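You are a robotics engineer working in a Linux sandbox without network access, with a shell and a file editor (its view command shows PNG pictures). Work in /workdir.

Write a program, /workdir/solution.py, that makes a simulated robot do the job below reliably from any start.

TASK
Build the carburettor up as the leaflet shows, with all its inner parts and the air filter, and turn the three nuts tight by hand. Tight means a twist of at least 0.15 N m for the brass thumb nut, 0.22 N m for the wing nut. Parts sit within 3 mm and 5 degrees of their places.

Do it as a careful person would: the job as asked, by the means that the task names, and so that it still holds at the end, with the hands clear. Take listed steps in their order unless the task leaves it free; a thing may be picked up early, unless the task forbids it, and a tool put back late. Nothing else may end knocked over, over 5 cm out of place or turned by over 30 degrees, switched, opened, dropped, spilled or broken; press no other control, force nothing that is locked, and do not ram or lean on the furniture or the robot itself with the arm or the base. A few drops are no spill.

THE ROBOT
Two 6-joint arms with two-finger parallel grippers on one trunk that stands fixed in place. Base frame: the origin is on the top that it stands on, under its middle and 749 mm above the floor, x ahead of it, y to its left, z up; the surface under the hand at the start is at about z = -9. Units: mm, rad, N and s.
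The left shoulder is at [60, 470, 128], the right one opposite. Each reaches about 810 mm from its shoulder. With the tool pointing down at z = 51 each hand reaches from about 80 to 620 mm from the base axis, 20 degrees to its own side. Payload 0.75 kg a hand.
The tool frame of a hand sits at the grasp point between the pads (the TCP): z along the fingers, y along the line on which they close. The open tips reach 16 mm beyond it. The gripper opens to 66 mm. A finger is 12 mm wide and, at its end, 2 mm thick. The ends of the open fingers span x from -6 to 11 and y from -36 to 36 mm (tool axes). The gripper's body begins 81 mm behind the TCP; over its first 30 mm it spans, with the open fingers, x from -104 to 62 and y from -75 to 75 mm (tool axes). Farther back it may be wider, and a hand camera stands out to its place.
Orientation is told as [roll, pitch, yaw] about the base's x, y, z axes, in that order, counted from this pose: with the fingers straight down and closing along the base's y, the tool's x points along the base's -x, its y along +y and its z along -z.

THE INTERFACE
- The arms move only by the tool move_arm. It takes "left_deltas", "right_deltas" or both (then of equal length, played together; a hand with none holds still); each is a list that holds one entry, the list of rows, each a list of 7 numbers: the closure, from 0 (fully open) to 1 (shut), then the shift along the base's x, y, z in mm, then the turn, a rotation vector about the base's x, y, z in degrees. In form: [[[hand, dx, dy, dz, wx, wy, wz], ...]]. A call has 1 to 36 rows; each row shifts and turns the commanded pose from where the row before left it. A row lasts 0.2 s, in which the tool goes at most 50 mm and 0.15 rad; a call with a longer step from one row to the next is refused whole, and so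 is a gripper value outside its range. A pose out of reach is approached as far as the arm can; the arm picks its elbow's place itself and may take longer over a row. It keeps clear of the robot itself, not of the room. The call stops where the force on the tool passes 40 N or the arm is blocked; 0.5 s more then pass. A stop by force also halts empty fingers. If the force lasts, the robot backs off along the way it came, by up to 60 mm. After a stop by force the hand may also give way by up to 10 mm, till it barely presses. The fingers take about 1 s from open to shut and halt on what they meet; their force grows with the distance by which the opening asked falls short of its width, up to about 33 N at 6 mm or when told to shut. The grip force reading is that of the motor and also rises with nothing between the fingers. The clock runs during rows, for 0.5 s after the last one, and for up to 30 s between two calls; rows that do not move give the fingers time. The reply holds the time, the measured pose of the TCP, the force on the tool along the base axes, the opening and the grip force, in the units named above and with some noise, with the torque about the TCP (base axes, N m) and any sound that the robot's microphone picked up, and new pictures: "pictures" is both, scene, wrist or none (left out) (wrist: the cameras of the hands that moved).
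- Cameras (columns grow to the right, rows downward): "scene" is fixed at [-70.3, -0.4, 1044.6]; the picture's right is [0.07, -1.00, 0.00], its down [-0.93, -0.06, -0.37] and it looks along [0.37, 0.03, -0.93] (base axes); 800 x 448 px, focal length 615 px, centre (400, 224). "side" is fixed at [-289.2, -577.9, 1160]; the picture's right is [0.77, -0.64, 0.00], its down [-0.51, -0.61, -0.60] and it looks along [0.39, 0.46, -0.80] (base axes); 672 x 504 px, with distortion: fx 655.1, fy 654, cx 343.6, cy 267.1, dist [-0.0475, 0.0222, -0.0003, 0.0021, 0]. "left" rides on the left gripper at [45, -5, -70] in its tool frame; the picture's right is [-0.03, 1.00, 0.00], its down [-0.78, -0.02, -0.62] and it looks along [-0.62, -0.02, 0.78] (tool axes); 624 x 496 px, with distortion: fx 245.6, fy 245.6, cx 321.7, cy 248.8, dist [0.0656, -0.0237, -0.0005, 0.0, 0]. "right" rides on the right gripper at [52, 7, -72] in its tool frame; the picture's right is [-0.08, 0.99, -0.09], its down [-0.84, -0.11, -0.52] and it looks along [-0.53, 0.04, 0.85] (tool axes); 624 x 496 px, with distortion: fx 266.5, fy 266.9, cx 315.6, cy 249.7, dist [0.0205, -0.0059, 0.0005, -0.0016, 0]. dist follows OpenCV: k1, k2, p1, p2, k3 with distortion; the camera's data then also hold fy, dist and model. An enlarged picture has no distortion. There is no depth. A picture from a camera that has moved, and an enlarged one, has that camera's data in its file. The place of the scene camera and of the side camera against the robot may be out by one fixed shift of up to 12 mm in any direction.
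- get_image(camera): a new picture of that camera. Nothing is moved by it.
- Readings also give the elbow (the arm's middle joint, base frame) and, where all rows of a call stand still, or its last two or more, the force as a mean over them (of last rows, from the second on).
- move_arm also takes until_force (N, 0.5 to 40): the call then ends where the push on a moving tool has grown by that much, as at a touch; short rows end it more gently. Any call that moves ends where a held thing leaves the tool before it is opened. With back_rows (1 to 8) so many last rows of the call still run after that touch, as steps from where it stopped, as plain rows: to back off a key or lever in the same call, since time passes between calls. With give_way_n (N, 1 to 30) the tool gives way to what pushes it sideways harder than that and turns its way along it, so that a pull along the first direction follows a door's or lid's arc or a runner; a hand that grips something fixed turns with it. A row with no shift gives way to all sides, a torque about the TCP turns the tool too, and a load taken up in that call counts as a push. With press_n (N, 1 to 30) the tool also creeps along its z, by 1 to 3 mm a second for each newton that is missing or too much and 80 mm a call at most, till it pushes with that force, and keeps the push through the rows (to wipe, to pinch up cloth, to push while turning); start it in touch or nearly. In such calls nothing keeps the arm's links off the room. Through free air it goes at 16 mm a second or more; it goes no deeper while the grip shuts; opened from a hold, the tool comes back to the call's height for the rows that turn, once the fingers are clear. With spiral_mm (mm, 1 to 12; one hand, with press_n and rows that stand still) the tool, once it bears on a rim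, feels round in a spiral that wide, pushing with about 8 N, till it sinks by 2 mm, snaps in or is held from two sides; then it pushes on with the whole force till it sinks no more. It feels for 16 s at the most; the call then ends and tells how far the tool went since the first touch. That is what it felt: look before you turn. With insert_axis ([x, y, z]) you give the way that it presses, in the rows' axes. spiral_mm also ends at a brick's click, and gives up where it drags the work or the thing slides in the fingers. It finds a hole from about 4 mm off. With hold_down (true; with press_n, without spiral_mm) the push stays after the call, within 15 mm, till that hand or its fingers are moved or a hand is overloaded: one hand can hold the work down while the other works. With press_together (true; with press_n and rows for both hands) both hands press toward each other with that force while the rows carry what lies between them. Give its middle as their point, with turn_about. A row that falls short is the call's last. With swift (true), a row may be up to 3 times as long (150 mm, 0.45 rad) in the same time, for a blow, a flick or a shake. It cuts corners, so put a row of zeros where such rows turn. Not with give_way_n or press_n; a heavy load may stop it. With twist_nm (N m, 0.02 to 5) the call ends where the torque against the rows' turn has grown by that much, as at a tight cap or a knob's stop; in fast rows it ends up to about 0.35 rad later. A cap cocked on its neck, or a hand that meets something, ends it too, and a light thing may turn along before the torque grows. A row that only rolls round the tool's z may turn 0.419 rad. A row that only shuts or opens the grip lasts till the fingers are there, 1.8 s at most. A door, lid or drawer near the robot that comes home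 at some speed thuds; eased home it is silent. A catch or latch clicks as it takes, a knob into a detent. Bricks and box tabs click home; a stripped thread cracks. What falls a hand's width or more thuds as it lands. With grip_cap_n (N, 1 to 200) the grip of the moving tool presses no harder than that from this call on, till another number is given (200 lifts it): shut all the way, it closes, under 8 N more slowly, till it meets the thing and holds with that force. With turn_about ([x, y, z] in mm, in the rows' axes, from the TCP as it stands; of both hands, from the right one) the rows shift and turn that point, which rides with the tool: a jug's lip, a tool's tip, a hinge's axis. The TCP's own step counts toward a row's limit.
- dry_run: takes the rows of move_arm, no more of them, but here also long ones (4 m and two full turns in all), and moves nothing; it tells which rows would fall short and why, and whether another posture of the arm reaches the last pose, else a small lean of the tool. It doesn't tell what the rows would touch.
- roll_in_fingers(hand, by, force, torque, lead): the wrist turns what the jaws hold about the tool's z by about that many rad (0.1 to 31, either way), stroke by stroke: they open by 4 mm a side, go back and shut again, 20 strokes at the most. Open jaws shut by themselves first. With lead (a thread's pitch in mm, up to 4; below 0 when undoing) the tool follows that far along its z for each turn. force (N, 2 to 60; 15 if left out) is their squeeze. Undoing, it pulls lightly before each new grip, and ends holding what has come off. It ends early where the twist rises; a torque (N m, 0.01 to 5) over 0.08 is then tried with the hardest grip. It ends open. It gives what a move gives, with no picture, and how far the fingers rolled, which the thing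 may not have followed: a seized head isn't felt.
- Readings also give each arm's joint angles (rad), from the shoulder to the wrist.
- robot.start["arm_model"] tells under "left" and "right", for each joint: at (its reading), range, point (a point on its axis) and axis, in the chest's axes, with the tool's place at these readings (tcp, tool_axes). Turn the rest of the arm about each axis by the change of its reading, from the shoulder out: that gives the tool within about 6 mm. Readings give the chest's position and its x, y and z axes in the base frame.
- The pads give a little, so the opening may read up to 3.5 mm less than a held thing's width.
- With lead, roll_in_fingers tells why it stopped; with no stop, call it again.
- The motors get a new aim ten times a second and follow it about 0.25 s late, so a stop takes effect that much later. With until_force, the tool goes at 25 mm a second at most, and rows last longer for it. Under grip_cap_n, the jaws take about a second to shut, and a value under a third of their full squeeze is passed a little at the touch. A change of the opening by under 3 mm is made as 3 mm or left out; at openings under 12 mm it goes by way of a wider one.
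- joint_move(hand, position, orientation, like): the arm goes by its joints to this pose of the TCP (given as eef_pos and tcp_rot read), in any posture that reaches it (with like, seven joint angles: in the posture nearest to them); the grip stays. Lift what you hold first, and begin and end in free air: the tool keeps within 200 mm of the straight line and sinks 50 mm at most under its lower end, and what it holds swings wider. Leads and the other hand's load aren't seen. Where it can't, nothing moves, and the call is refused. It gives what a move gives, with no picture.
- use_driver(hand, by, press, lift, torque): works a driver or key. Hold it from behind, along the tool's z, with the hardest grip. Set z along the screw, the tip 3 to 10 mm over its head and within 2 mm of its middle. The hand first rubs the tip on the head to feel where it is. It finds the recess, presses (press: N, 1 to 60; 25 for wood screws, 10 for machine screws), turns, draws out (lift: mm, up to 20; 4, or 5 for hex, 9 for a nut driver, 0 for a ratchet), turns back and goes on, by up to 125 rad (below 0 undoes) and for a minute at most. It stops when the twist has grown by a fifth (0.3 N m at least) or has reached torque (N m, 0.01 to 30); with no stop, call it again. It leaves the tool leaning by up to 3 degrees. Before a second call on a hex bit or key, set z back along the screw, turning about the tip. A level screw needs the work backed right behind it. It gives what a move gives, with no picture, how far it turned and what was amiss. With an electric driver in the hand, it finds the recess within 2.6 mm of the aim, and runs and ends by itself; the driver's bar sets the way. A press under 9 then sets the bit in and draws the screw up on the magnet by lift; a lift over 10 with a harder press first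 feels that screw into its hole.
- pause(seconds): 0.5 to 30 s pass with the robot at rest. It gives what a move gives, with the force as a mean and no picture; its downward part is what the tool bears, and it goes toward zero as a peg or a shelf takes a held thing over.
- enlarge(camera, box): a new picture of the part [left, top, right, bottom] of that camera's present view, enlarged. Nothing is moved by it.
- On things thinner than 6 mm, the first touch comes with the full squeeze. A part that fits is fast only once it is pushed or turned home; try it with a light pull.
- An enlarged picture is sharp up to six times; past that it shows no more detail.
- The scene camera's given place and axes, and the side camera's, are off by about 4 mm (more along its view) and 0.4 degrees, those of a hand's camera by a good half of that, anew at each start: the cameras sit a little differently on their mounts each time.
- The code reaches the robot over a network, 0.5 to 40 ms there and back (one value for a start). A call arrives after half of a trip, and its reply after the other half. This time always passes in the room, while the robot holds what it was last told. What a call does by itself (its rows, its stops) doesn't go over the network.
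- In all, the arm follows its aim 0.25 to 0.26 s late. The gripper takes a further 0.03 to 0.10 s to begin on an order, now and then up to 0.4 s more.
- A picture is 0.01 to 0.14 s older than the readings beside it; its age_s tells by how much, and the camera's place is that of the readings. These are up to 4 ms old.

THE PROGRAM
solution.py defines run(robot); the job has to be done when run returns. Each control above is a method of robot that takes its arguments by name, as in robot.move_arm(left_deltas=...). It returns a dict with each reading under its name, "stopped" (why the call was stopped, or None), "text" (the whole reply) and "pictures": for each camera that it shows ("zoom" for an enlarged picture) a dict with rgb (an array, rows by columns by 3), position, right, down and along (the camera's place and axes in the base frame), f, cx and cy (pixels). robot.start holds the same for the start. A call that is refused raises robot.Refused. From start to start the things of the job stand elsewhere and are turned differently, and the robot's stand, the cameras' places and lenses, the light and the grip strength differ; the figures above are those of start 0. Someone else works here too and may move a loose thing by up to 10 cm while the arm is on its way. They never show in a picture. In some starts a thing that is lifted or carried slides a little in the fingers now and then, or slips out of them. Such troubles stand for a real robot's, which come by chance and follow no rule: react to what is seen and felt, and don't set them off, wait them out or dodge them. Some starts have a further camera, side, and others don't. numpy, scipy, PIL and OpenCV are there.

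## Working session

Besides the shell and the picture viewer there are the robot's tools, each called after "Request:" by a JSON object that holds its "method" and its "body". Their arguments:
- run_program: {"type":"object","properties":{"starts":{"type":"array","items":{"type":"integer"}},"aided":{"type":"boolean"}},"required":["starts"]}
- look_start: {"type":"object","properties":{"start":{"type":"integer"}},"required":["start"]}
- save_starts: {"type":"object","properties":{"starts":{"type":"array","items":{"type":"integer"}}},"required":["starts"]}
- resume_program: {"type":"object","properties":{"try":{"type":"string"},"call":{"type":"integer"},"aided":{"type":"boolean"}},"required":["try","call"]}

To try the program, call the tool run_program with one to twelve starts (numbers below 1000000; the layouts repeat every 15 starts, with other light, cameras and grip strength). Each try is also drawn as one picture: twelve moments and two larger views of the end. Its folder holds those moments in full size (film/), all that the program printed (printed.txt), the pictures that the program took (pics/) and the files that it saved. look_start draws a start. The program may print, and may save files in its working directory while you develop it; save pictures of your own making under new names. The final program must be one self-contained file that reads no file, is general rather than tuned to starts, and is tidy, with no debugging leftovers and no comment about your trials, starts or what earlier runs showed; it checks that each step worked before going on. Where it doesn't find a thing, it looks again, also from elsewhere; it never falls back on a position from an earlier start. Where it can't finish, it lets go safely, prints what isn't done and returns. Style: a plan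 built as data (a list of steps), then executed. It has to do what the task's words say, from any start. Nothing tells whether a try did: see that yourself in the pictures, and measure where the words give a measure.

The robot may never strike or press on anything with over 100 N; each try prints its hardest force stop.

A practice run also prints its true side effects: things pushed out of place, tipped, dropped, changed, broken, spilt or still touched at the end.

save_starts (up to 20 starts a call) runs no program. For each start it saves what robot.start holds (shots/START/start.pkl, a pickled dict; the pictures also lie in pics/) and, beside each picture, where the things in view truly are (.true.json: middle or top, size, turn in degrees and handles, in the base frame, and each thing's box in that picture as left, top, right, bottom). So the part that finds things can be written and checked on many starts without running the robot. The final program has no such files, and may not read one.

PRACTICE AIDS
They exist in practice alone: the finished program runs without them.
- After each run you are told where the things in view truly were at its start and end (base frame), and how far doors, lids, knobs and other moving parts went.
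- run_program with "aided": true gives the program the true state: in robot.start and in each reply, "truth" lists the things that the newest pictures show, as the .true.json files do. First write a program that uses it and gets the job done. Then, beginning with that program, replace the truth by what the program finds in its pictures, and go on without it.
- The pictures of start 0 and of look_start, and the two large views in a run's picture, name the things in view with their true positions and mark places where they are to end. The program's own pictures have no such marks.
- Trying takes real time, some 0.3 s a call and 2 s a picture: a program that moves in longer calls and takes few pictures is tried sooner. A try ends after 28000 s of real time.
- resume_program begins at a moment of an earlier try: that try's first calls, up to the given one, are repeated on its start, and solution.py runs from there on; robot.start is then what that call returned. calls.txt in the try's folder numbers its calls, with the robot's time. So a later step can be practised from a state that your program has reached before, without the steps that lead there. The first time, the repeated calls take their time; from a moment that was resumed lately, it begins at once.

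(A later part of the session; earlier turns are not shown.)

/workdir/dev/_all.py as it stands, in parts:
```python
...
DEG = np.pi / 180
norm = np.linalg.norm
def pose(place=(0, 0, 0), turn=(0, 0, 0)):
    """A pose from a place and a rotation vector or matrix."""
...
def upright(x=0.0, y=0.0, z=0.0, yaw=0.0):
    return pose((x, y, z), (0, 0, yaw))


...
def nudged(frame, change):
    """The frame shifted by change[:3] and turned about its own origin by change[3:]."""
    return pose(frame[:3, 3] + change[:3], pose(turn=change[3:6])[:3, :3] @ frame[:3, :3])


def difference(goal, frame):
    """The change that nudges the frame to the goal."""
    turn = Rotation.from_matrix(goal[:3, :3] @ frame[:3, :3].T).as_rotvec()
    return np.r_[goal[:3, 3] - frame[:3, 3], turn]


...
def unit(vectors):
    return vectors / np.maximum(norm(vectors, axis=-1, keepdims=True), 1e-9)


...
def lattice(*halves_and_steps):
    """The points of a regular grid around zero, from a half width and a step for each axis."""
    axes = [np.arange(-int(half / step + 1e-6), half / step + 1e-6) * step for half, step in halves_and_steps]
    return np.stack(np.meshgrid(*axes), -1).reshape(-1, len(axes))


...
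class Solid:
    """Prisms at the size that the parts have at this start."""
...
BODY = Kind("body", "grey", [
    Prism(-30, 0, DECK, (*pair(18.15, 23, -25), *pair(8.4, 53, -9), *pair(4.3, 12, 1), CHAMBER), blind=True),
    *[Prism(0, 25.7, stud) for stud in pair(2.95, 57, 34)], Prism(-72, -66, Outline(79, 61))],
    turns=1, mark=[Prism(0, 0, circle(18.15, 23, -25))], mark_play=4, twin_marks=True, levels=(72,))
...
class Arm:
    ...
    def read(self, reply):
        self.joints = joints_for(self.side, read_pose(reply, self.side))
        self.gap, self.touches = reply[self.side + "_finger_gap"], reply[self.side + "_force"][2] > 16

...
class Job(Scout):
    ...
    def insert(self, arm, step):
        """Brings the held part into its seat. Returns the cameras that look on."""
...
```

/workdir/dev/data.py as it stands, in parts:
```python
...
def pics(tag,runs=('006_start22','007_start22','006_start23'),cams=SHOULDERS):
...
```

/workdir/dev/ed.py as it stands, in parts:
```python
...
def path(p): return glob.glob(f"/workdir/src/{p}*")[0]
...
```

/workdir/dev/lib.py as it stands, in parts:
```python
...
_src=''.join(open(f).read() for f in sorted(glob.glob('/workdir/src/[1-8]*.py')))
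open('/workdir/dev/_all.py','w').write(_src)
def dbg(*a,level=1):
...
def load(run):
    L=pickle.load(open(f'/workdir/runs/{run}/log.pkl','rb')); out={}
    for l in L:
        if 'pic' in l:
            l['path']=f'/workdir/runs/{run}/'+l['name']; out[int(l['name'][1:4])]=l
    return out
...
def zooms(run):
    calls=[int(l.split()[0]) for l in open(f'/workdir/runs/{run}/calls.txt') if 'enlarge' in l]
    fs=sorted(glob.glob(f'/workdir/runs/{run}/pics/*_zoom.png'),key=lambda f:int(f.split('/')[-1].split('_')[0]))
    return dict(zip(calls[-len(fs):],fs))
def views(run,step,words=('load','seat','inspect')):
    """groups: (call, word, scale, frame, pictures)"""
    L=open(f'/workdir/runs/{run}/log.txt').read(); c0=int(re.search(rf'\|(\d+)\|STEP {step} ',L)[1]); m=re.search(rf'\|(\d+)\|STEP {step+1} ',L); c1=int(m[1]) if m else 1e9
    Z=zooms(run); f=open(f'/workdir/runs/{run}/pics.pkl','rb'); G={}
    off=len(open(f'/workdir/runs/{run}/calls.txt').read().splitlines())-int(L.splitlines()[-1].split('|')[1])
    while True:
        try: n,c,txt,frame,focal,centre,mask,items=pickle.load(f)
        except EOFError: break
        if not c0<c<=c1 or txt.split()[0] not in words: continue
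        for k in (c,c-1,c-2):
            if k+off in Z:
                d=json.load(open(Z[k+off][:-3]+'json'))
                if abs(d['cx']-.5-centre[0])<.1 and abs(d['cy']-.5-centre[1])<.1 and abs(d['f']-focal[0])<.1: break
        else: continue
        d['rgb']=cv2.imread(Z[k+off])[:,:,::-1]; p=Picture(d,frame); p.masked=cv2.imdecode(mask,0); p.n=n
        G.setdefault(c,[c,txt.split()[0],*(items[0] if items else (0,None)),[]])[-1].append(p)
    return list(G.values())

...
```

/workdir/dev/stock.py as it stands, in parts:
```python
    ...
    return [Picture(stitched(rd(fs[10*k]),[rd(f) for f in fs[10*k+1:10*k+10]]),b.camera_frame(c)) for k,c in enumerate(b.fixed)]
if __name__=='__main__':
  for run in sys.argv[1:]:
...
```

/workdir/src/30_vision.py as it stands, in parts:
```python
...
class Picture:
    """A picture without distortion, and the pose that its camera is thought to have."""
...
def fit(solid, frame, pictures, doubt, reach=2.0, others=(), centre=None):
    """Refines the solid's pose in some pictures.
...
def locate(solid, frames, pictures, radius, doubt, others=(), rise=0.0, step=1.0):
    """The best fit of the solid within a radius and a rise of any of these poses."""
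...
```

```bash
cd /workdir && cat src/80_job.py
```

```text
# ---------------------------------------------------------------------------------------------
# The job: taking each part and seating it
# ---------------------------------------------------------------------------------------------

TRIES = 6
SEEN = 0.38
THREAD_START = 4.0
WRIST_END = 2.7


@dataclass
class Step:
    """A part, its seat on another part, and how deep it goes in from where it begins to enter.

    A sunk part drops out of sight into a narrow well.
    """
    kind: Kind
    on: Kind
    seat: np.ndarray
    depth: float
    sunk: bool = False


def correction(kind, goal, frame):
    """The least change that makes a part at frame look as it would at goal."""
    lean = turn_between(frame[:3, 2], goal[:3, 2])
    spin = yaw_of(inverse(nudged(frame, np.r_[0, 0, 0, lean])) @ goal)
    spin = 0 if kind.turns == ROUND else wrap(spin * kind.turns) / kind.turns
    return np.r_[goal[:3, 3] - frame[:3, 3], lean + spin * goal[:3, 2]]


class Job(Scout):
    def __init__(self, robot):
        super().__init__(robot)
        self.last_seen, self.has_fallen = None, False

    def lose(self, thing, fallen=True):
        """Notes that a part is no longer where it was."""
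        self.bench.loose = [one for one in self.bench.loose if one is not thing]
        self.last_seen, self.has_fallen = thing.frame, fallen

    def width(self, grip):
        return grip.width * self.bench.scale

    def height(self, step, frame):
        return frame[2, 3] - self.bench.seat(step)[2, 3]

    def still_holds(self, arm):
        arm.read(self.robot.pause(seconds=1.5))
        return arm.holds(self.width(arm.load.grip))

    # Taking a part

    def find(self, step):
        """A loose part for the step: the one that went astray, else the one that is best known."""
        bench = self.bench
        near, self.last_seen = self.last_seen, None
        known = sorted((one for one in bench.loose if one.kind is step.kind), key=attrgetter("likeness"))
        while near is None and known:
            thing = known.pop()
            if thing.likeness > SURE or self.confirm(step, thing):
                return thing
            bench.loose.remove(thing)
        thing = self.search(step, near, fallen=near is not None and self.has_fallen)
        bench.loose.append(replace(thing, likeness=IN_USE))
        return bench.loose[-1]

    def inspect(self, arm, thing, radius):
        """Measures a loose thing with a hand's camera. Raises a Mishap unless it stands about as was thought."""
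        bench, kind, solid = self.bench, thing.kind, self.bench.solid(thing.kind)
        picture = bench.look(arm.side, bench.middle(thing), solid.radius + radius + 8)
        others = [(bench.solid(one.kind), one.frame) for one in bench.loose if one.kind is RACK] + [bench.assembly]
        lean, spin = max(0.02, 0.6 / solid.radius), min(0.8, 0.6 * radius / solid.radius)
        found, *turned = (locate(solid, spun(frame, kind, spin), [picture], radius,
                                 [radius, radius, 1.5, lean, lean, 0.3], others, step=max(1.0, radius / 10))
                          for frame in [thing.frame] + about_turns(kind, bench.scale, thing.frame))
        dbg_pic(picture, [(solid, found.frame)], f"inspect {thing.kind.name} {found.support:.2f} {difference(found.frame, thing.frame) * [1, 1, 1, 57, 57, 57]} {np.array([t.support for t in turned])}")  #D
        for other in turned:
            if other.support > max(found.support + 0.04, 0.6):
                thing.frame = other.frame
                raise Mishap(f"the {kind.name} stands the other way round")
        if found.support <= 0.4:
            self.lose(thing, fallen=thing.likeness == IN_USE)
            raise Mishap(f"the {kind.name} is not where it was")
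        thing.frame = found.frame

    def pick(self, thing, arm, grip, tool):
        bench, kind = self.bench, thing.kind
        width, hover = self.width(grip), hover_height(bench, thing, tool)
        bench.failed_grasps.append(tool)
        arm.closure = max(0.0, 1 - (width + 30) / WIDE_OPEN)
        self.go(arm, above(arm, tool, hover + 25), tool)
        for radius, height in (12, hover - 8), (3, 0):
            before = thing.frame
            self.inspect(arm, thing, radius)
            tool = nudged(before, correction(kind, thing.frame, before)) @ inverse(before) @ tool
            if height and clearance(bench, bench.things(), [above(arm, tool, height)], arm.gap) > 3:
                arm.settle(above(arm, tool, height), 1.5)
        arm.open_to(opening(bench, thing, grip, [tool, above(arm, tool, hover / 2)])[1])
        arm.settle(tool, 0.5)
        dbg("  at grip", arm.side, apply(inverse(arm.tool), tool[:3, 3]), level=2)  #D
        bench.loose.remove(thing)
        arm.load = Thing(kind, inverse(arm.tool) @ thing.frame, grip=grip)
        arm.shut(kind.squeeze)
        dbg("  shut", arm.gap, "of", width)  #D
        if not arm.holds(width):
            raise Mishap(f"the fingers missed the {kind.name}")
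        arm.slide(above(arm, arm.tool, 25 if thing.frame[2, 3] < bench.level + 30 else 40))
        bench.failed_grasps.clear()

    def put_down(self, arm, places):
        """Sets the held part on the bench, at the best of these places."""
        bench, load = self.bench, arm.load
        tool = plan_stopover(bench, places, arm, load.grip, inverse(load.frame))[1]
        if tool is None:
            raise Mishap(f"there is no place to put the {load.kind.name} down")
        dbg("  put down at", tool[:3, 3], "lean", lean_of(tool @ load.frame) / DEG, "hand", lean_of(tool @ FINGERS_DOWN) / DEG)  #D
        self.go(arm, raised(tool, 40), tool)
        arm.slide(raised(tool, 12))
        arm.slide(raised(tool, -2), CREEP, free=False)
        thing = Thing(load.kind, arm.tool @ load.frame, IN_USE)
        if lean_of(thing.frame) < 5 * DEG:
            thing.frame = upright(*thing.frame[:2, 3], bench.level, yaw_of(thing.frame))
            bench.loose.append(thing)
        else:
            self.lose(thing)
        self.let_go(arm)

    def let_go(self, arm):
        load, arm.load = arm.load, None
        height = hover_height(self.bench, Thing(load.kind, arm.tool @ load.frame), arm.tool)
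        arm.relax()
        arm.open_to(max(self.width(load.grip), arm.gap) + RELEASE)
        arm.rise(height)
        arm.open_to(WIDE_OPEN)

    def nudge(self, thing):
        """Pushes a part that no hand can grasp away from where it lies."""
        self.lose(thing)
        plan = plan_nudge(self.bench, thing)
        if not plan:
            raise Mishap(f"no hand can get at the {thing.kind.name}")
        arm, tools = plan
        dbg("  nudge", arm.side, apply(tools[1], FINGERTIP), apply(tools[-2], FINGERTIP), "lean", lean_of(tools[0] @ FINGERS_DOWN) / DEG)  #D
        arm.shut(thing.kind.squeeze)
        self.bench.loose.append(thing)
        try:
            self.go(arm, *tools)
        finally:
            self.lose(thing)
        arm.slide(tools[1], CREEP)
        arm.slide(tools[-2], CREEP, free=False)
        arm.slide(tools[-1])
        self.last_seen = pose(0.6 * (tools[-2] - tools[1])[:3, 3]) @ thing.frame

    def fetch(self, step):
        """Gets the step's part into a hand that can seat it, if need be by way of the bench.

        Returns that arm, or None if the part turns out to have fallen into its seat.
        """
        bench, seating = self.bench, partial(plan_place, self.bench, step)
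        for _ in range(4):
            arm, places = next((one for one in bench.arms.values() if one.load), None), None
            if not arm:
                thing = self.find(step)
                if not step.kind.twist and self.sits(step, thing):
                    return None
                plan = plan_grasp(bench, thing, seating)[1]
                if not plan:
                    places = stopovers(bench, step, thing.frame)
                    plan = plan_grasp(bench, thing, partial(plan_stopover, bench, places))[1]
                if not plan:
                    self.nudge(thing)
                    continue
                arm = plan[0]
                self.pick(thing, *plan)
                dbg_drop(self, arm, step, "lift")  #D
            if arm.load.likeness and seating(arm, arm.load.grip, inverse(arm.load.frame))[0] < NEVER:
                return arm
            self.put_down(arm, places or stopovers(bench, step, FINGERS_DOWN @ arm.load.frame))
        raise Mishap(f"no hand can bring the {step.kind.name} to its seat")

    # Seating a part

    def post_watcher(self, arm, point, tools):
        """Has the other hand look at the point from the side, clear of these poses of the tool."""
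        bench, watcher = self.bench, self.bench.other(arm)
        obstacles = bench.obstacles(watcher) + [(BULK, tool) for tool in tools]
        heading = heading_to(watcher.side, point)
        options = [(abs(turn) + back / 100 + up / 100 - tilt, viewpoint(point, heading + turn, back, up, tilt))
                   for turn in (0, 0.3, -0.3, 0.6, -0.6) for back in (250, 280, 310, 350)
                   for up in (120, 160) for tilt in (0.1, 0.35, 0.6)]
        ahead = apply(inverse(bench.camera_frame(watcher.side)), point)
        if norm(ahead[:2]) < 0.3 * ahead[2] and ahead[2] < 380:
            options.append((0, watcher.tool))
        cost, tool = cheapest([(cost + strain(watcher.side, tool), tool) for cost, tool in options],
                              lambda tool: crowding(clearance(bench, obstacles, [tool], WIDE_OPEN) - 20, 20))
        dbg("  watcher", cost, tool[:3, 3] if cost < NEVER else "", level=2)  #D
        with suppress(Mishap):
            if cost < NEVER:
                if norm(difference(tool, watcher.tool)) > 1:
                    watcher.closure = 0.0
                    travel(bench, watcher, tool)
                return [arm.side, watcher.side]
        self.park(watcher)
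        return [arm.side] + bench.fixed

    def measure_load(self, arm, cameras, radius):
        """Where the held part is, from pictures that show it together with the body."""
        bench, load = self.bench, arm.load
        solid, frame = bench.solid(load.kind), arm.tool @ load.frame
        if not arm.holds(self.width(load.grip)):
            raise Mishap(f"the {load.kind.name} has left the fingers")
        pictures = bench.looks_at_body(cameras, frame[:3, 3], solid.radius + 25, [(solid, frame)])
        frame = arm.tool @ load.frame
        found = locate(solid, spun(frame, load.kind, 1.6 * radius / solid.radius), pictures, radius,
                       [radius] * 3 + [0.015 * radius] * 2 + [0.1], [bench.assembly], rise=radius, step=0.7)
        if found.support < 0.45:
            swung = [arm.tool @ pose((3, 0, 12), (0, angle, 0)) @ pose((-3, 0, -12)) @ load.frame
                     for angle, in lattice((0.4, 0.1))]
            found = max(found, locate(solid, swung, pictures, 10, [10] * 3 + [0.1] * 3, [bench.assembly], rise=12),
                        key=attrgetter("support"))
        for picture in pictures: dbg_pic(picture, [(solid, found.frame), bench.assembly], f"load {found.support:.2f} {difference(found.frame, frame) * [1, 1, 1, 57, 57, 57]}", level=2)  #D
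        if found.support < 0.33:
            load.likeness = 0
            raise Mishap(f"the {load.kind.name} is not in the fingers as it was")
        load.frame, load.likeness = inverse(arm.tool) @ found.frame, found.support
        return found.frame

    def line_up(self, arm, cameras, step):
        """Brings the held part just above its seat. Small corrections are damped more each time."""
        bench, kind = self.bench, step.kind
        for attempt in range(8):
            frame = self.measure_load(arm, cameras, 2 if attempt else 5)
            change = correction(kind, raised(bench.seat(step), step.depth * bench.scale + 4), frame)
            change[5] *= not kind.twist
            dbg("  line up", change * [1, 1, 1, 57, 57, 57], "support", arm.load.likeness)  #D
            off = norm(change[:2]) + abs(change[5]) * bench.solid(kind).radius / kind.turns ** 2
            error = max(off, abs(change[2]) / 5, 15 * norm(change[3:5]))
            gain = 1 if error > 2 else 1 / (1 + 0.4 * attempt)
            if gain * error < 0.3:
                break
            tool = nudged(frame, gain * change) @ inverse(arm.load.frame)
            askew = kind.twist and lean_of(tool @ FINGERS_DOWN) > 0.2
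            if askew or norm(change[3:]) > 0.1 and strain(arm.side, tool) == NEVER:
                raise Mishap(f"the {kind.name} has turned in the fingers")
            arm.settle(tool, 0.25)

    def lower(self, arm, cameras, step):
        """Lowers the part into its seat as far as the fingers can follow. Tells whether it went in."""
        bench, load, kind = self.bench, arm.load, step.kind
        depth = step.depth * bench.scale
        tool = raised(arm.tool, -self.height(step, arm.tool @ load.frame))
        end = release_height(bench, [bench.assembly], tool, self.width(load.grip) + RELEASE)[0]
        enough = min(max(end + 3, depth - 5 if end > 6 else 0), depth - 2.3)
        for height in sorted({max(end, depth - 8), end}, reverse=True):
            left = arm.slide(raised(tool, height), CREEP, free=False)
            dbg("  down to", height, "left", left * [1, 1, 1, 57, 57, 57])  #D
            if left[2] < -4:
                break
        height = self.height(step, self.measure_load(arm, cameras, 4))
        dbg("  height", height, "enough", enough, load.likeness)  #D
        if height > enough and kind.squeeze == FIRM:
            if kind.push and height < depth - 1:
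                arm.push(raised(arm.tool, -height), kind.push)
            else:
                arm.feel_for_hole()
            height = self.height(step, self.measure_load(arm, cameras, 4))
            dbg("  height after press", height, load.likeness, correction(kind, arm.tool @ load.frame, bench.seat(step)) * [1, 1, 1, 57, 57, 57])  #D
        if step.seat[2, 3] < 0 and not kind.push:
            enough = max(enough, depth - 5)
        if height > enough:
            arm.rise(depth + 6 - height, CREEP, free=False)
        return height <= enough

    def insert(self, arm, step):
        """Brings the held part into its seat. Returns the cameras that look on."""
        bench, load = self.bench, arm.load
        seat = plan_place(bench, step, arm, load.grip, inverse(load.frame))[1]
        tool, depth = seat @ inverse(load.frame), step.depth * bench.scale
        tools = all_ways(tool, 8 if step.kind.twist else 1) + [raised(tool, depth + 40)]
        self.go(arm, raised(tool, depth + 35), *tools)
        cameras = self.post_watcher(arm, raised(seat, depth)[:3, 3], tools)
        try:
            arm.slide(raised(tool, depth + 16))
            dbg_drop(self, arm, step, "seat")  #D
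            for _ in range(4):
                if step.kind.twist:
                    arm.roll(-WRIST_END - arm.joints[5])
                self.line_up(arm, cameras, step)
                if (self.start_nut if step.kind.twist else self.lower)(arm, cameras, step):
                    return cameras
        except Mishap:
            if self.still_holds(arm):
                raise
            print(f"The {step.kind.name} has left the fingers over its seat.")
            return cameras
        load.likeness = 0
        raise Mishap(f"the {step.kind.name} does not go in")

    def measure_seat(self, cameras, step, frames):
        """The part near these poses over its seat, and how it is off that seat."""
        bench, solid, seat = self.bench, self.bench.solid(step.kind), self.bench.seat(step)
        pictures = bench.looks_at_body(cameras, raised(seat, step.depth)[:3, 3], solid.radius + 25, [(solid, seat)])
        found = max(locate(solid, frames, pictures, 1, [1, 1, 5, 0.05, 0.05, 0.1], [bench.assembly]),
                    fit(solid, bench.seat(step), pictures, [0.5, 0.5, 1, 0.03, 0.03, 0.1], 1, [bench.assembly]),
                    key=attrgetter("support"))
        off = correction(step.kind, found.frame, bench.seat(step))
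        for picture in pictures: dbg_pic(picture, [(solid, found.frame)], f"seat {found.support:.2f} {off * [1, 1, 1, 57, 57, 57]}", level=1 + (picture is not pictures[0]))  #D
        return found, off

    def push_home(self, arm, kind, frame, height):
        """Presses on the top of a part with the tips of the shut fingers."""
        top = apply(frame, (0, 0, self.bench.solid(kind).skin[:, 2].max() + 4))
        start = arm.tool
        arm.shut(kind.squeeze)
        arm.settle(pose(top - apply(start, FINGERTIP)) @ start, 0.7)
        arm.push(raised(arm.tool, -4 - height), kind.push)
        arm.slide(start)
        arm.open_to(WIDE_OPEN)

    def sits(self, step, thing):
        """Tells whether the thing is in the step's seat. If so, it is part of the assembly from now on."""
        bench, seat = self.bench, self.bench.seat(step)
        off = correction(step.kind, thing.frame, seat)
        most = (3.5, 12, 15 * DEG) if step.sunk else (3.5, 2.6, 4.5 * DEG)
        if np.greater((norm(off[:2]), abs(off[2]), norm(off[3:5 + (step.kind.turns == 1)])), most).any():
            return False
        frame = inverse(bench.body) @ nudged(seat, off * (1, 1, 0, 0, 0, 1))
        bench.seated.append((step.kind, scaled(frame, 1 / bench.scale)))
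        bench.loose = [one for one in bench.loose if one is not thing]
        return True

    def check_seat(self, arm, cameras, step, guided):
        """Raises a Mishap unless the part is seen to sit, or was guided into a well and has sunk."""
        kind, seat = step.kind, self.bench.seat(step)
        turns = ways_round(kind, 0.25) if kind.turns > 1 else [pose()]
        frames = [raised(seat, z) @ turn for z in np.arange(0, step.depth + 2, 2) for turn in turns]
        found, off = self.measure_seat(cameras, step, frames)
        for _ in range(2):
            if kind.push and found.support > SEEN and (off[2] > 1.2 or norm(off[3:5]) > 3 * DEG):
                self.push_home(arm, kind, found.frame, off[2])
                found, off = self.measure_seat(cameras, step, frames)
        if step.sunk and guided and found.support < 0.6:
            found = Fit(seat, 1.0)
        if found.support < SEEN or not self.sits(step, Thing(kind, found.frame)):
            self.lose(Thing(kind, raised(seat, step.depth + 15)))
            raise Mishap(f"the {kind.name} is not seen in its seat")

    # Turning a nut

    def start_nut(self, arm, cameras, step):
        """Sets the nut on its stud and gives it a first turn. If it took, a light pull leaves it behind."""
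        top = step.depth * self.bench.scale
        arm.rise(top - THREAD_START - 3 - self.height(step, arm.tool @ arm.load.frame), CREEP, free=False)
        frame = self.measure_load(arm, cameras, 3)
        if self.height(step, frame) > top - 1.2:
            arm.feel_for_hole()
            arm.rise(-3, CREEP, free=False)
            frame = self.measure_load(arm, cameras, 4)
        height, off = self.height(step, frame), correction(step.kind, frame, self.bench.seat(step))
        dbg("  on the stud", height - top, arm.load.likeness, off * [1, 1, 1, 57, 57, 57])  #D
        if norm(off[:2]) > 4 or norm(off[3:5]) > 0.2:
            arm.rise(top + 10 - height, CREEP, free=False)
            return False
        self.stroke(arm, step.kind.twist)
        arm.rise(7, CREEP, free=False)
        if not arm.holds(self.width(arm.load.grip)):
            return True
        took = self.height(step, self.measure_load(arm, cameras, 5)) < min(height + 2, top - 1)
        dbg("  pulled", took, self.height(step, arm.tool @ arm.load.frame) - top, arm.load.likeness)  #D
        if not took:
            arm.rise(5, CREEP, free=False)
        return took

    def stroke(self, arm, twist, pace=0.2):
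        """Turns the held nut as far as the wrist goes, or a little past this twist. Returns the torque that it took."""
        torque = arm.roll(WRIST_END - arm.joints[5], pace, twist_nm=0.12)
        start = arm.tool
        dbg("  stroke", apply(inverse(self.bench.body), apply(arm.tool, (0, 0, 16))), arm.joints[5], arm.gap, "%.3f" % torque)  #D
        for _ in range(14):
            if arm.joints[5] > WRIST_END - 0.05 or norm(difference(arm.tool, start)[:2]) > 2:
                break
            torque = max(torque, arm.roll(0.06))
            dbg("    twist %.3f" % torque, arm.joints[5], difference(arm.tool, start)[:3], arm.gap)  #D
            if torque > twist + 0.09:
                break
        return torque

    def regrip(self, arm, cameras, step):
        """Lets the nut go, winds the wrist back and takes the nut again. Returns its height."""
        bench, load, kind = self.bench, arm.load, step.kind
        nut, seat = arm.tool @ load.frame, bench.seat(step)
        arm.relax()
        arm.open_to(2 * bench.solid(kind).skin[:, 0].max() + 11)
        arm.rise(7)
        arm.roll((WRIST_END + arm.joints[5]) % (2 * np.pi / kind.turns) - WRIST_END - arm.joints[5])
        nut = upright(*seat[:2, 3], np.clip(nut[2, 3], seat[2, 3], seat[2, 3] + step.depth), yaw_of(nut))
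        frames = [raised(nut, z) @ turn for z in (-3, -1.5, 0, 1.5, 3) for turn in ways_round(kind, 0.25)]
        found = self.measure_seat(cameras, step, frames)[0]
        if found.support > SEEN:
            nut = upright(*seat[:2, 3], max(found.frame[2, 3], seat[2, 3]), yaw_of(found.frame))
        tools = [way @ next(holds(kind, bench.scale))[2] for way in all_ways(nut, kind.turns)]
        tool = min(tools, key=lambda one: (joints_for(arm.side, one)[5] + WRIST_END) % (2 * np.pi))
        arm.roll(arm.joints_at(tool)[5] - arm.joints[5])
        arm.settle(tool, 0.6)
        load.frame = inverse(arm.tool) @ nut
        arm.shut(FIRM)
        if not arm.holds(self.width(load.grip)):
            raise Mishap(f"the fingers missed the {kind.name}")
        return nut[2, 3] - seat[2, 3]

    def tighten(self, arm, cameras, step):
        """Runs the nut down its stud and turns it tight. One that binds early is first backed off."""
        mishaps = 0
        for _ in range(30):
            try:
                height = self.regrip(arm, cameras, step)
            except Mishap as mishap:
                dbg("MISHAP", mishap)  #D
                mishaps += 1
                if mishaps > 3:
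                    raise mishap
                continue
            torque = self.stroke(arm, step.kind.twist, 0.2 if height > 0.5 else 0.12)
            if torque > step.kind.twist + 0.05:
                if height < 3.5:
                    print(f"The {step.kind.name} is tight at {torque:.2f} N m.")
                    return
                arm.roll(-WRIST_END - arm.joints[5], 0.2)
        raise Mishap(f"the {step.kind.name} does not get tight")

    # The steps

    def recover(self):
        """After a mishap: backs off where an arm fell short, and notes a part that has left the fingers."""
        for arm in self.bench.arms.values():
            if arm.halt == OUT_OF_REACH:
                with suppress(Mishap):
                    arm.follow([arm.joints_at(above(arm, arm.tool, 42))], careful=False)
            if arm.load and not self.still_holds(arm):
                self.lose(Thing(arm.load.kind, arm.tool @ arm.load.frame))
                dbg("  lost at", self.last_seen[:3, 3], arm.gap)  #D
                with suppress(Mishap):
                    self.let_go(arm)

    def carry_out(self, step):
        """Tells whether the step could be done."""
        for _ in range(TRIES):
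            try:
                if arm := self.fetch(step):
                    cameras = self.insert(arm, step)
                    if step.kind.twist:
                        self.tighten(arm, cameras, step)
                    guided = arm.holds(self.width(arm.load.grip))
                    self.let_go(arm)
                    self.check_seat(arm, cameras, step, guided)
                return True
            except Mishap as mishap:
                print(f"Trouble: {mishap}.")
                dbg("MISHAP", mishap)  #D
                if isinstance(mishap, Missing):
                    break
                self.recover()
        return False

    def clear_hands(self):
        """Stands a part that is still held on the bench, and takes both hands away."""
        bench = self.bench
        for arm in sorted(bench.arms.values(), key=lambda one: not one.load):
            with suppress(Mishap):
                if arm.load:
                    kind, axes = arm.load.kind, bench.body[:3, :3]
                    self.put_down(arm, [(norm(spot - arm.tool[:3, 3]), Thing(kind, pose(spot, axes)))
                                        for spot in bench.free_spots(bench.solid(kind).radius + 10)])
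                self.park(arm)
```

```bash
cd /workdir && cat dev/debug.py | head -70; for r in runs/03[3-9]_* runs/04*; do [ -f $r/log.txt ] && echo -n "$(basename $r): " && ./lg $(basename $r) 2 -1 -1 | grep -E "pic [0-9]+ (left|right) body|surprise" | awk '{if($2=="surprise") printf "!%d ",$4; else printf "%s%s ",substr($4,1,1),$6}' && echo; done 2>/dev/null | awk 'NF>3'
```

```text
import time as _time
np.set_printoptions(precision=2, suppress=True, linewidth=220)
_S = dict(n=0, t=0.0, calls=0, log=None)
def dbg(*a, level=1):
    text = " ".join(f"{x:.2f}" if isinstance(x, (float, np.floating)) else str(x) for x in a)
    text = text.replace("np.float64", "").replace("array", "")
    lead = len(text) - len(text.lstrip())
    text = text[:lead] + " ".join(text.split())
    if _S["log"] is None: _S["log"] = open("log.txt", "w")
    _S["log"].write(f"{level}|{_S['calls']}|{text}\n"); _S["log"].flush()
def dbg_reply(arm, r):
    _S["t"] = r["time_s"]
    known = ("time_s", "left_", "right_", "chest", "left joints", "right joints")
    extra = [l for l in r["text"].splitlines() if l.strip() and not l.startswith(known)]
    dbg("    reply", arm.side[0], "F", r[arm.side + "_force"], "T", r[arm.side + "_ft_torque"], "gap", arm.gap, r[arm.side + "_grasp_force"], level=3)
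    if r["stopped"] or extra: dbg("    TEXT", r["stopped"], extra, level=1 if r["stopped"] or len(extra) > 1 else 3)
def dbg_data(*a):
    import pickle
    with open("data.pkl", "ab") as f: pickle.dump((_S["calls"],) + a, f)
def dbg_pic(p, items, txt="", level=1):
    m = p.rgb[:, :, ::-1].copy()
    m[::2, ::2][p.masked[::2, ::2] > 0] = (90, 0, 90)
    for i, (s, f) in enumerate(items):
        P, _, w = s.edges(f, p)
        for u, ww in zip(p.project(P), w):
            if abs(u).max() < 5000: cv2.circle(m, tuple((u * 16).round().astype(int).tolist()), 12, [(0, 0, 255), (255, 255, 0), (255, 0, 255)][i % 3], -1, cv2.LINE_AA, 4)
    _S["n"] += 1
    t = f"{_S['n']} " + " ".join(txt.split())
    cv2.putText(m, t, (4, 16), 0, .55, (0, 0, 0), 3); cv2.putText(m, t, (4, 16), 0, .55, (0, 255, 255), 1)
    cv2.imwrite("d%03d.jpg" % _S["n"], m, [cv2.IMWRITE_JPEG_QUALITY, 85])
    dbg("  pic", t, level=level)
    import pickle
    with open("pics.pkl", "ab") as f: pickle.dump((_S["n"], _S["calls"], txt, p.frame, p.focal, p.centre, cv2.imencode(".png", p.masked)[1], [(s.scale if hasattr(s, "scale") else 0, fr) for s, fr in items]), f)
import pickle as _pk, io as _io, base64 as _b64, zlib as _zl
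def _names(): return {id(v): k for k, v in globals().items() if isinstance(v, (Kind, type)) and getattr(v, "__module__", None) == Kind.__module__}
def dbg_save(job, name):
    names = _names()
    class P(_pk.Pickler):
        def persistent_id(s, o):
            if o is job.robot: return "robot"
            if o is job.bench.lenses: return "lenses"
            if o is job.bench.solids: return "empty"
            if isinstance(o, Step): return "step%d" % [x is o for x in PLAN].index(True)
            return names.get(id(o))
        def reducer_override(s, o):
            if id(type(o)) in names:
                import copyreg
                return copyreg._reconstructor, (type(o), object, None), {k: v for k, v in o.__dict__.items() if k not in ("rims", "core", "skin")}
            return NotImplemented
    with open(name, "wb") as f: P(f).dump(job.__dict__)
def dbg_resume(job):
    if not STATE:
        return False
    class U(_pk.Unpickler):
        def persistent_load(s, k): return {"robot": job.robot, "lenses": job.bench.lenses, "empty": {}}[k] if k in ("robot", "lenses", "empty") else PLAN[int(k[4:])] if k.startswith("step") else globals()[k]
    state = U(_io.BytesIO(_zl.decompress(_b64.b64decode(STATE)))).load()
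    state["bench"].__dict__ = {**job.bench.__dict__, **state["bench"].__dict__}
    for side, a in state["bench"].arms.items(): a.__dict__ = {**job.bench.arms[side].__dict__, **a.__dict__}; a.read(job.robot.start)
    job.__dict__.update(state)
    if not len(job.bench.bare_spots):
        job.bench.bare_spots = at_height(lattice((180, 15), (300, 15)) + (280, 0), job.bench.level); job.bench.bare_spots = job.bench.free_spots(25)
    return True
def dbg_step(job, step):
    k = [s is step for s in PLAN].index(True)
    if k == LAST + 1 or FIRST <= k <= LAST:
        dbg(f"STEP {k} {step.kind.name} t={_S['t']:.0f} cpu={_time.process_time():.0f}")
        dbg_save(job, f"state{k}.pkl")
    return not FIRST <= k <= LAST
034_start156: l0.80 l0.85 l0.84 l0.87 l0.87 r0.85 r0.83 r0.87 r0.84 r0.84 
034_start158: l0.85 l0.82 l0.83 l0.89 l0.86 r0.84 r0.83 r0.83 r0.85 r0.82 
034_start160: l0.85 l0.82 l0.82 l0.89 l0.83 r0.84 r0.81 r0.82 r0.79 r0.81 
034_start162: l0.81 l0.87 l0.85 l0.87 l0.86 r0.83 r0.85 r0.87 r0.86 r0.82 
036_start150: l0.82 l0.83 l0.84 l0.88 l0.86 r0.86 r0.84 r0.87 r0.87 r0.84 
036_start151: l0.83 l0.88 l0.86 l0.85 l0.86 r0.86 r0.83 r0.84 r0.85 r0.80 
036_start152: l0.84 l0.88 l0.86 l0.90 l0.86 r0.85 r0.85 r0.82 r0.88 r0.82 
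036_start153: l0.87 l0.80 l0.83 l0.89 l0.82 r0.80 r0.81 r0.88 r0.81 r0.86 
036_start154: l0.86 l0.89 l0.88 l0.92 l0.89 r0.84 r0.84 r0.84 r0.83 r0.77 
036_start155: l0.83 l0.87 l0.87 l0.89 l0.86 r0.84 r0.84 r0.84 r0.83 r0.80 
036_start157: l0.86 l0.89 l0.86 l0.89 l0.86 r0.87 r0.83 r0.85 r0.82 r0.86 
036_start159: l0.83 l0.88 l0.85 l0.91 l0.88 r0.82 r0.84 r0.84 r0.83 r0.83 
037_start161: l0.89 l0.90 l0.89 l0.90 l0.87 r0.82 r0.86 r0.88 r0.85 r0.81 
037_start163: l0.89 l0.88 l0.89 l0.92 l0.86 r0.88 r0.90 r0.88 r0.90 r0.81 
037_start164: l0.82 l0.79 l0.85 l0.90 l0.84 r0.23 r0.14 r0.09 r0.05 r0.10 
037_start171: l0.84 l0.90 l0.88 l0.88 l0.88 r0.81 r0.81 r0.79 r0.86 r0.77 
040_start166: l0.82 l0.85 l0.85 l0.87 !63 l0.85 r0.86 r0.86 r0.88 r0.85 r0.81 
040_start173: l0.82 l0.82 l0.83 l0.82 l0.82 r0.84 r0.80 r0.85 r0.84 r0.81 
040_start175: l0.87 l0.85 l0.83 l0.85 !27 l0.85 r0.87 r0.85 r0.90 r0.81 r0.83 
040_start176: l0.92 l0.90 l0.89 l0.91 l0.88 r0.79 r0.84 r0.78 !29 r0.87 r0.76 
040_start178: l0.88 l0.89 l0.84 l0.92 l0.87 r0.89 r0.89 r0.86 r0.90 r0.81 
040_start179: !32 l0.83 l0.85 l0.86 l0.95 l0.86 r0.87 r0.84 r0.85 r0.84 r0.87 
040_start186: l0.81 l0.87 l0.86 l0.91 l0.88 r0.84 r0.83 r0.87 r0.81 r0.82 
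040_start191: l0.87 l0.88 l0.87 l0.86 l0.86 r0.83 r0.85 r0.87 r0.87 r0.83 
044_start196: l0.48 l0.66 l0.85 !199 l0.91 !112 l0.82 !171 r0.85 r0.86 r0.83 r0.89 r0.80 
044_start209: l0.87 l0.88 l0.89 l0.93 l0.86 r0.81 r0.80 r0.81 !49 r0.85 r0.86 !26 
044_start211: l0.84 l0.87 l0.86 l0.88 l0.87 r0.85 r0.83 r0.84 r0.86 r0.82 
044_start220: l0.83 l0.85 l0.84 l0.87 l0.85 r0.82 r0.81 r0.89 r0.79 r0.81 
044_start224: l0.82 l0.88 l0.84 l0.90 l0.84 r0.87 r0.85 r0.86 r0.88 r0.83 
044_start239: l0.79 l0.84 l0.87 l0.92 l0.86 r0.87 r0.86 r0.86 !58 r0.86 r0.86 !29 
```

```bash
cd /workdir && cat > dev/calfit.py <<'EOF'
import sys; sys.path.insert(0,'/workdir/dev')
from lib import *
def calpics(run):
    Z=zooms(run); L=open(f'/workdir/runs/{run}/log.txt').read(); f=open(f'/workdir/runs/{run}/pics.pkl','rb'); out=[]
    while True:
        try: n,c,txt,frame,focal,centre,mask,items=pickle.load(f)
        except EOFError: break
        if c>56: break
        w=txt.split()
        if w[0] not in('left','right') or w[1]!='body': continue
        d=json.load(open(Z[c][:-3]+'json')); assert abs(d['cx']-.5-centre[0])<.1
        d['rgb']=cv2.imread(Z[c])[:,:,::-1]; p=Picture(d,frame,w[0]); p.masked=cv2.imdecode(mask,0); p.n=n
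        diff=np.array(txt[txt.index('[')+1:-1].split(),float)/[1,1,1,57,57,57]
        out.append((p,items[0][0],items[0][1],nudged(items[0][1],-diff),float(w[2])))
    return out
def old(solid,body,picture,doubt,others=()):
    doubts = [doubt] * 3 + [doubt / 200] * 3
    frames = [body @ upright(yaw=yaw) for yaw, in lattice((doubt / 140, 0.04))]
    found = locate(solid, frames, [picture], 2 * doubt, doubts, others, step=max(1.0, doubt / 6))
    for reach in (8, 5, 3) if doubt > 3 else ():
        again = fit(solid, found.frame, [picture], doubts, reach, others)
        found = again if again.support > found.support - 0.02 else found
    return found
def new(solid,body,picture,doubt,others=()):
    found=old(solid,body,picture,doubt)
    for _ in range(3):
        if found.support>0.74: break
        again=old(solid,found.frame,picture,8)
        found=max(found,again,key=attrgetter('support'))
    return found
def new2(solid,body,picture,doubt,others=()):
    found=old(solid,body,picture,doubt)
    doubts = [doubt] * 3 + [doubt / 200] * 3
    for _ in range(2):
        if found.support>0.74: break
        starts=[nudged(found.frame,np.r_[0,0,0,t,0]) for t in lattice((0.07,0.07),(0.07,0.07))]
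        found=max([found]+[fit(solid,s,[picture],doubts,5) for s in starts],key=attrgetter('support'))
    return found
if __name__=='__main__':
    for p,sc,fr,prior,sup in calpics('044_start196')[:3]:
        S=Solid(BODY.prisms,sc)
        for d in (12,18,23):
            r=[]
            for fn in (old,new,new2):
                t=time.time(); f=fn(S,prior,p,d); r.append(f"{f.support:.2f} {difference(f.frame,prior)*[1,1,1,57,57,57]} {time.time()-t:.1f}s")
            print(p.n,sc,d,*r,sep=' | ')
EOF
python dev/calfit.py
```

```text
3 | 0.941 | 12 | 0.25 [-11.17  -8.63   1.93  -7.49  -1.22   1.53] 0.2s | 0.48 [ -7.52 -27.95   7.12  -2.96  -3.89   2.24] 0.5s | 0.31 [-13.17  -4.67  10.56 -18.43  -1.01   1.4 ] 0.5s
3 | 0.941 | 18 | 0.48 [ -7.53 -27.94   7.14  -2.97  -3.89   2.24] 0.2s | 0.48 [ -7.54 -27.94   7.16  -2.97  -3.9    2.23] 0.6s | 0.80 [-10.53 -23.94  17.    -4.04   2.12   1.31] 0.4s
3 | 0.941 | 23 | 0.48 [ -7.55 -27.94   7.15  -2.97  -3.91   2.23] 0.2s | 0.48 [ -7.55 -27.94   7.15  -2.97  -3.91   2.23] 0.6s | 0.80 [-10.53 -23.94  17.01  -4.04   2.12   1.31] 0.4s
5 | 0.941 | 12 | 0.66 [-11.45 -24.81   7.67  -5.14  -2.22   1.65] 0.2s | 0.66 [-11.45 -24.81   7.67  -5.14  -2.22   1.65] 0.5s | 0.83 [-11.06 -24.42   8.87  -4.35   2.52   1.28] 0.3s
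5 | 0.941 | 18 | 0.83 [-11.06 -24.41   8.87  -4.35   2.51   1.28] 0.1s | 0.83 [-11.06 -24.41   8.87  -4.35   2.51   1.28] 0.1s | 0.83 [-11.06 -24.41   8.87  -4.35   2.51   1.28] 0.1s
5 | 0.941 | 23 | 0.83 [-11.06 -24.41   8.87  -4.35   2.51   1.28] 0.2s | 0.83 [-11.06 -24.41   8.87  -4.35   2.51   1.28] 0.2s | 0.83 [-11.06 -24.41   8.87  -4.35   2.51   1.28] 0.2s
7 | 0.935 | 12 | 0.85 [ 2.59  1.55  0.85  1.85  3.99 -0.08] 0.2s | 0.85 [ 2.59  1.55  0.85  1.85  3.99 -0.08] 0.1s | 0.85 [ 2.59  1.55  0.85  1.85  3.99 -0.08] 0.1s
7 | 0.935 | 18 | 0.85 [ 2.59  1.55  0.85  1.85  3.99 -0.08] 0.2s | 0.85 [ 2.59  1.55  0.85  1.85  3.99 -0.08] 0.2s | 0.85 [ 2.59  1.55  0.85  1.85  3.99 -0.08] 0.2s
7 | 0.935 | 23 | 0.85 [ 2.59  1.55  0.85  1.85  3.99 -0.08] 0.2s | 0.85 [ 2.59  1.55  0.85  1.85  3.99 -0.08] 0.2s | 0.85 [ 2.59  1.55  0.85  1.85  3.99 -0.08] 0.2s
```

```bash
cd /workdir && cat > dev/calfit2.py <<'EOF'
import sys; sys.path.insert(0,'/workdir/dev')
from calfit import *
def new3(solid,body,picture,doubt,others=()):
    doubts = [doubt] * 3 + [doubt / 200] * 3
    frames = [body @ upright(yaw=yaw) for yaw, in lattice((doubt / 140, 0.04))]
    found = locate(solid, frames, [picture], 2 * doubt, doubts, others, step=max(1.0, doubt / 6))
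    for reach in (8, 5, 3) if doubt > 3 else ():
        lean = 0.07 * (found.support < 0.72 and doubt > 7)
        starts = [nudged(found.frame, np.r_[0, 0, 0, tilt, 0]) for tilt in lattice((lean, 0.07), (lean, 0.07))]
        again = max((fit(solid, start, [picture], doubts, reach, others) for start in starts), key=attrgetter("support"))
        found = again if again.support > found.support - 0.02 else found
    return found
def wrap_old(S,b,p,d):
    f=old(S,b,p,d)
    if f.support<.55:
        w=old(S,b,p,d+5); f=w if w.support>f.support+.06 else f
    return f
def wrap_new(S,b,p,d):
    f=new3(S,b,p,d)
    if f.support<.72:
        w=new3(S,b,p,1.5*d+4); f=w if w.support>f.support+.06 else f
    return f
rng=np.random.default_rng(0); R=[]
for run in '044_start196 044_start209 044_start211 044_start239 040_start166 040_start176 037_start171 036_start153 036_start150 034_start160'.split():
    P=calpics(run)
    for p,sc,fr,prior,sup in [P[0],P[1],P[5],P[6]]:
        S=Solid(BODY.prisms,sc); t=new2(S,fr,p,12); fr=t.frame
        for k in range(4):
            a=rng.uniform(4,10)*DEG; turn=unit(rng.normal(size=3))*a; w=p.eye+[0,0,80]
            b=pose(w+rng.normal(size=3)*[8,8,10])@pose(turn=turn)@pose(-w)@fr
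            r=[]
            for fn in (wrap_old,wrap_new):
                t0=time.time(); f=fn(S,b,p,18); r+=[f.support,norm(difference(f.frame,fr)[3:])/DEG,time.time()-t0]
            R.append(r)
            if r[1]>1 or r[4]>1: print(run,p.n,difference(b,fr)*[1,1,1,57,57,57],np.array(r),flush=True)
R=np.array(R); print(len(R),(R[:,1]>1).sum(),((R[:,1]>1)&(R[:,0]>.6)).sum(),(R[:,4]>1).sum(),((R[:,4]>1)&(R[:,3]>.72)).sum(),R[:,[2,5]].mean(0))
EOF
python dev/calfit2.py
```

```text
044_start196 5 [44.67  1.34  6.62  2.54 -8.58 -0.03] [0.66 4.84 0.15 0.83 0.01 0.47]
044_start196 10 [27.53  1.56 30.48  3.04 -5.18 -2.89] [0.31 2.95 0.36 0.85 0.   1.05]
044_start209 3 [ 18.07  40.13 -31.94   5.06  -0.05   3.99] [0.26 8.18 0.33 0.54 0.19 1.29]
044_start209 10 [25.77 22.22 32.28  6.49 -2.12 -4.62] [0.33 4.67 0.35 0.34 5.88 1.38]
044_start209 12 [ 26.81 -43.67 -18.62  -8.47  -3.87  -3.12] [0.35 5.23 0.31 0.8  0.   1.03]
044_start239 12 [-31.75  -6.84 -13.56  -5.51   5.12   4.  ] [0.79 1.43 0.16 0.85 0.   0.35]
040_start166 10 [-6.33 47.4  20.32  9.29  2.25 -0.07] [0.28 4.74 0.34 0.86 0.01 1.  ]
040_start176 12 [  0.62 -19.67 -12.22  -3.74  -3.54  -3.75] [0.65 5.32 0.12 0.84 0.   0.27]
040_start176 12 [  7.27 -11.41 -11.31  -4.65  -2.08   3.09] [0.64 5.32 0.12 0.84 0.   0.26]
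036_start150 5 [-38.2   19.79 -32.45   4.08   6.19  -2.47] [0.32 3.43 0.3  0.44 5.6  1.18]
034_start160 10 [  5.97 -40.   -38.36  -8.2   -1.8    1.28] [0.25 5.34 0.34 0.84 0.01 1.41]
034_start160 12 [-27.13  52.43  32.29   6.52   6.01   2.22] [ 0.2  11.44  0.33  0.77  1.74  1.29]
034_start160 12 [-21.49  37.34  21.18   7.48   4.87   0.59] [ 0.28 10.3   0.31  0.82  0.01  0.61]
160 13 4 3 1 [0.18 0.31]
```

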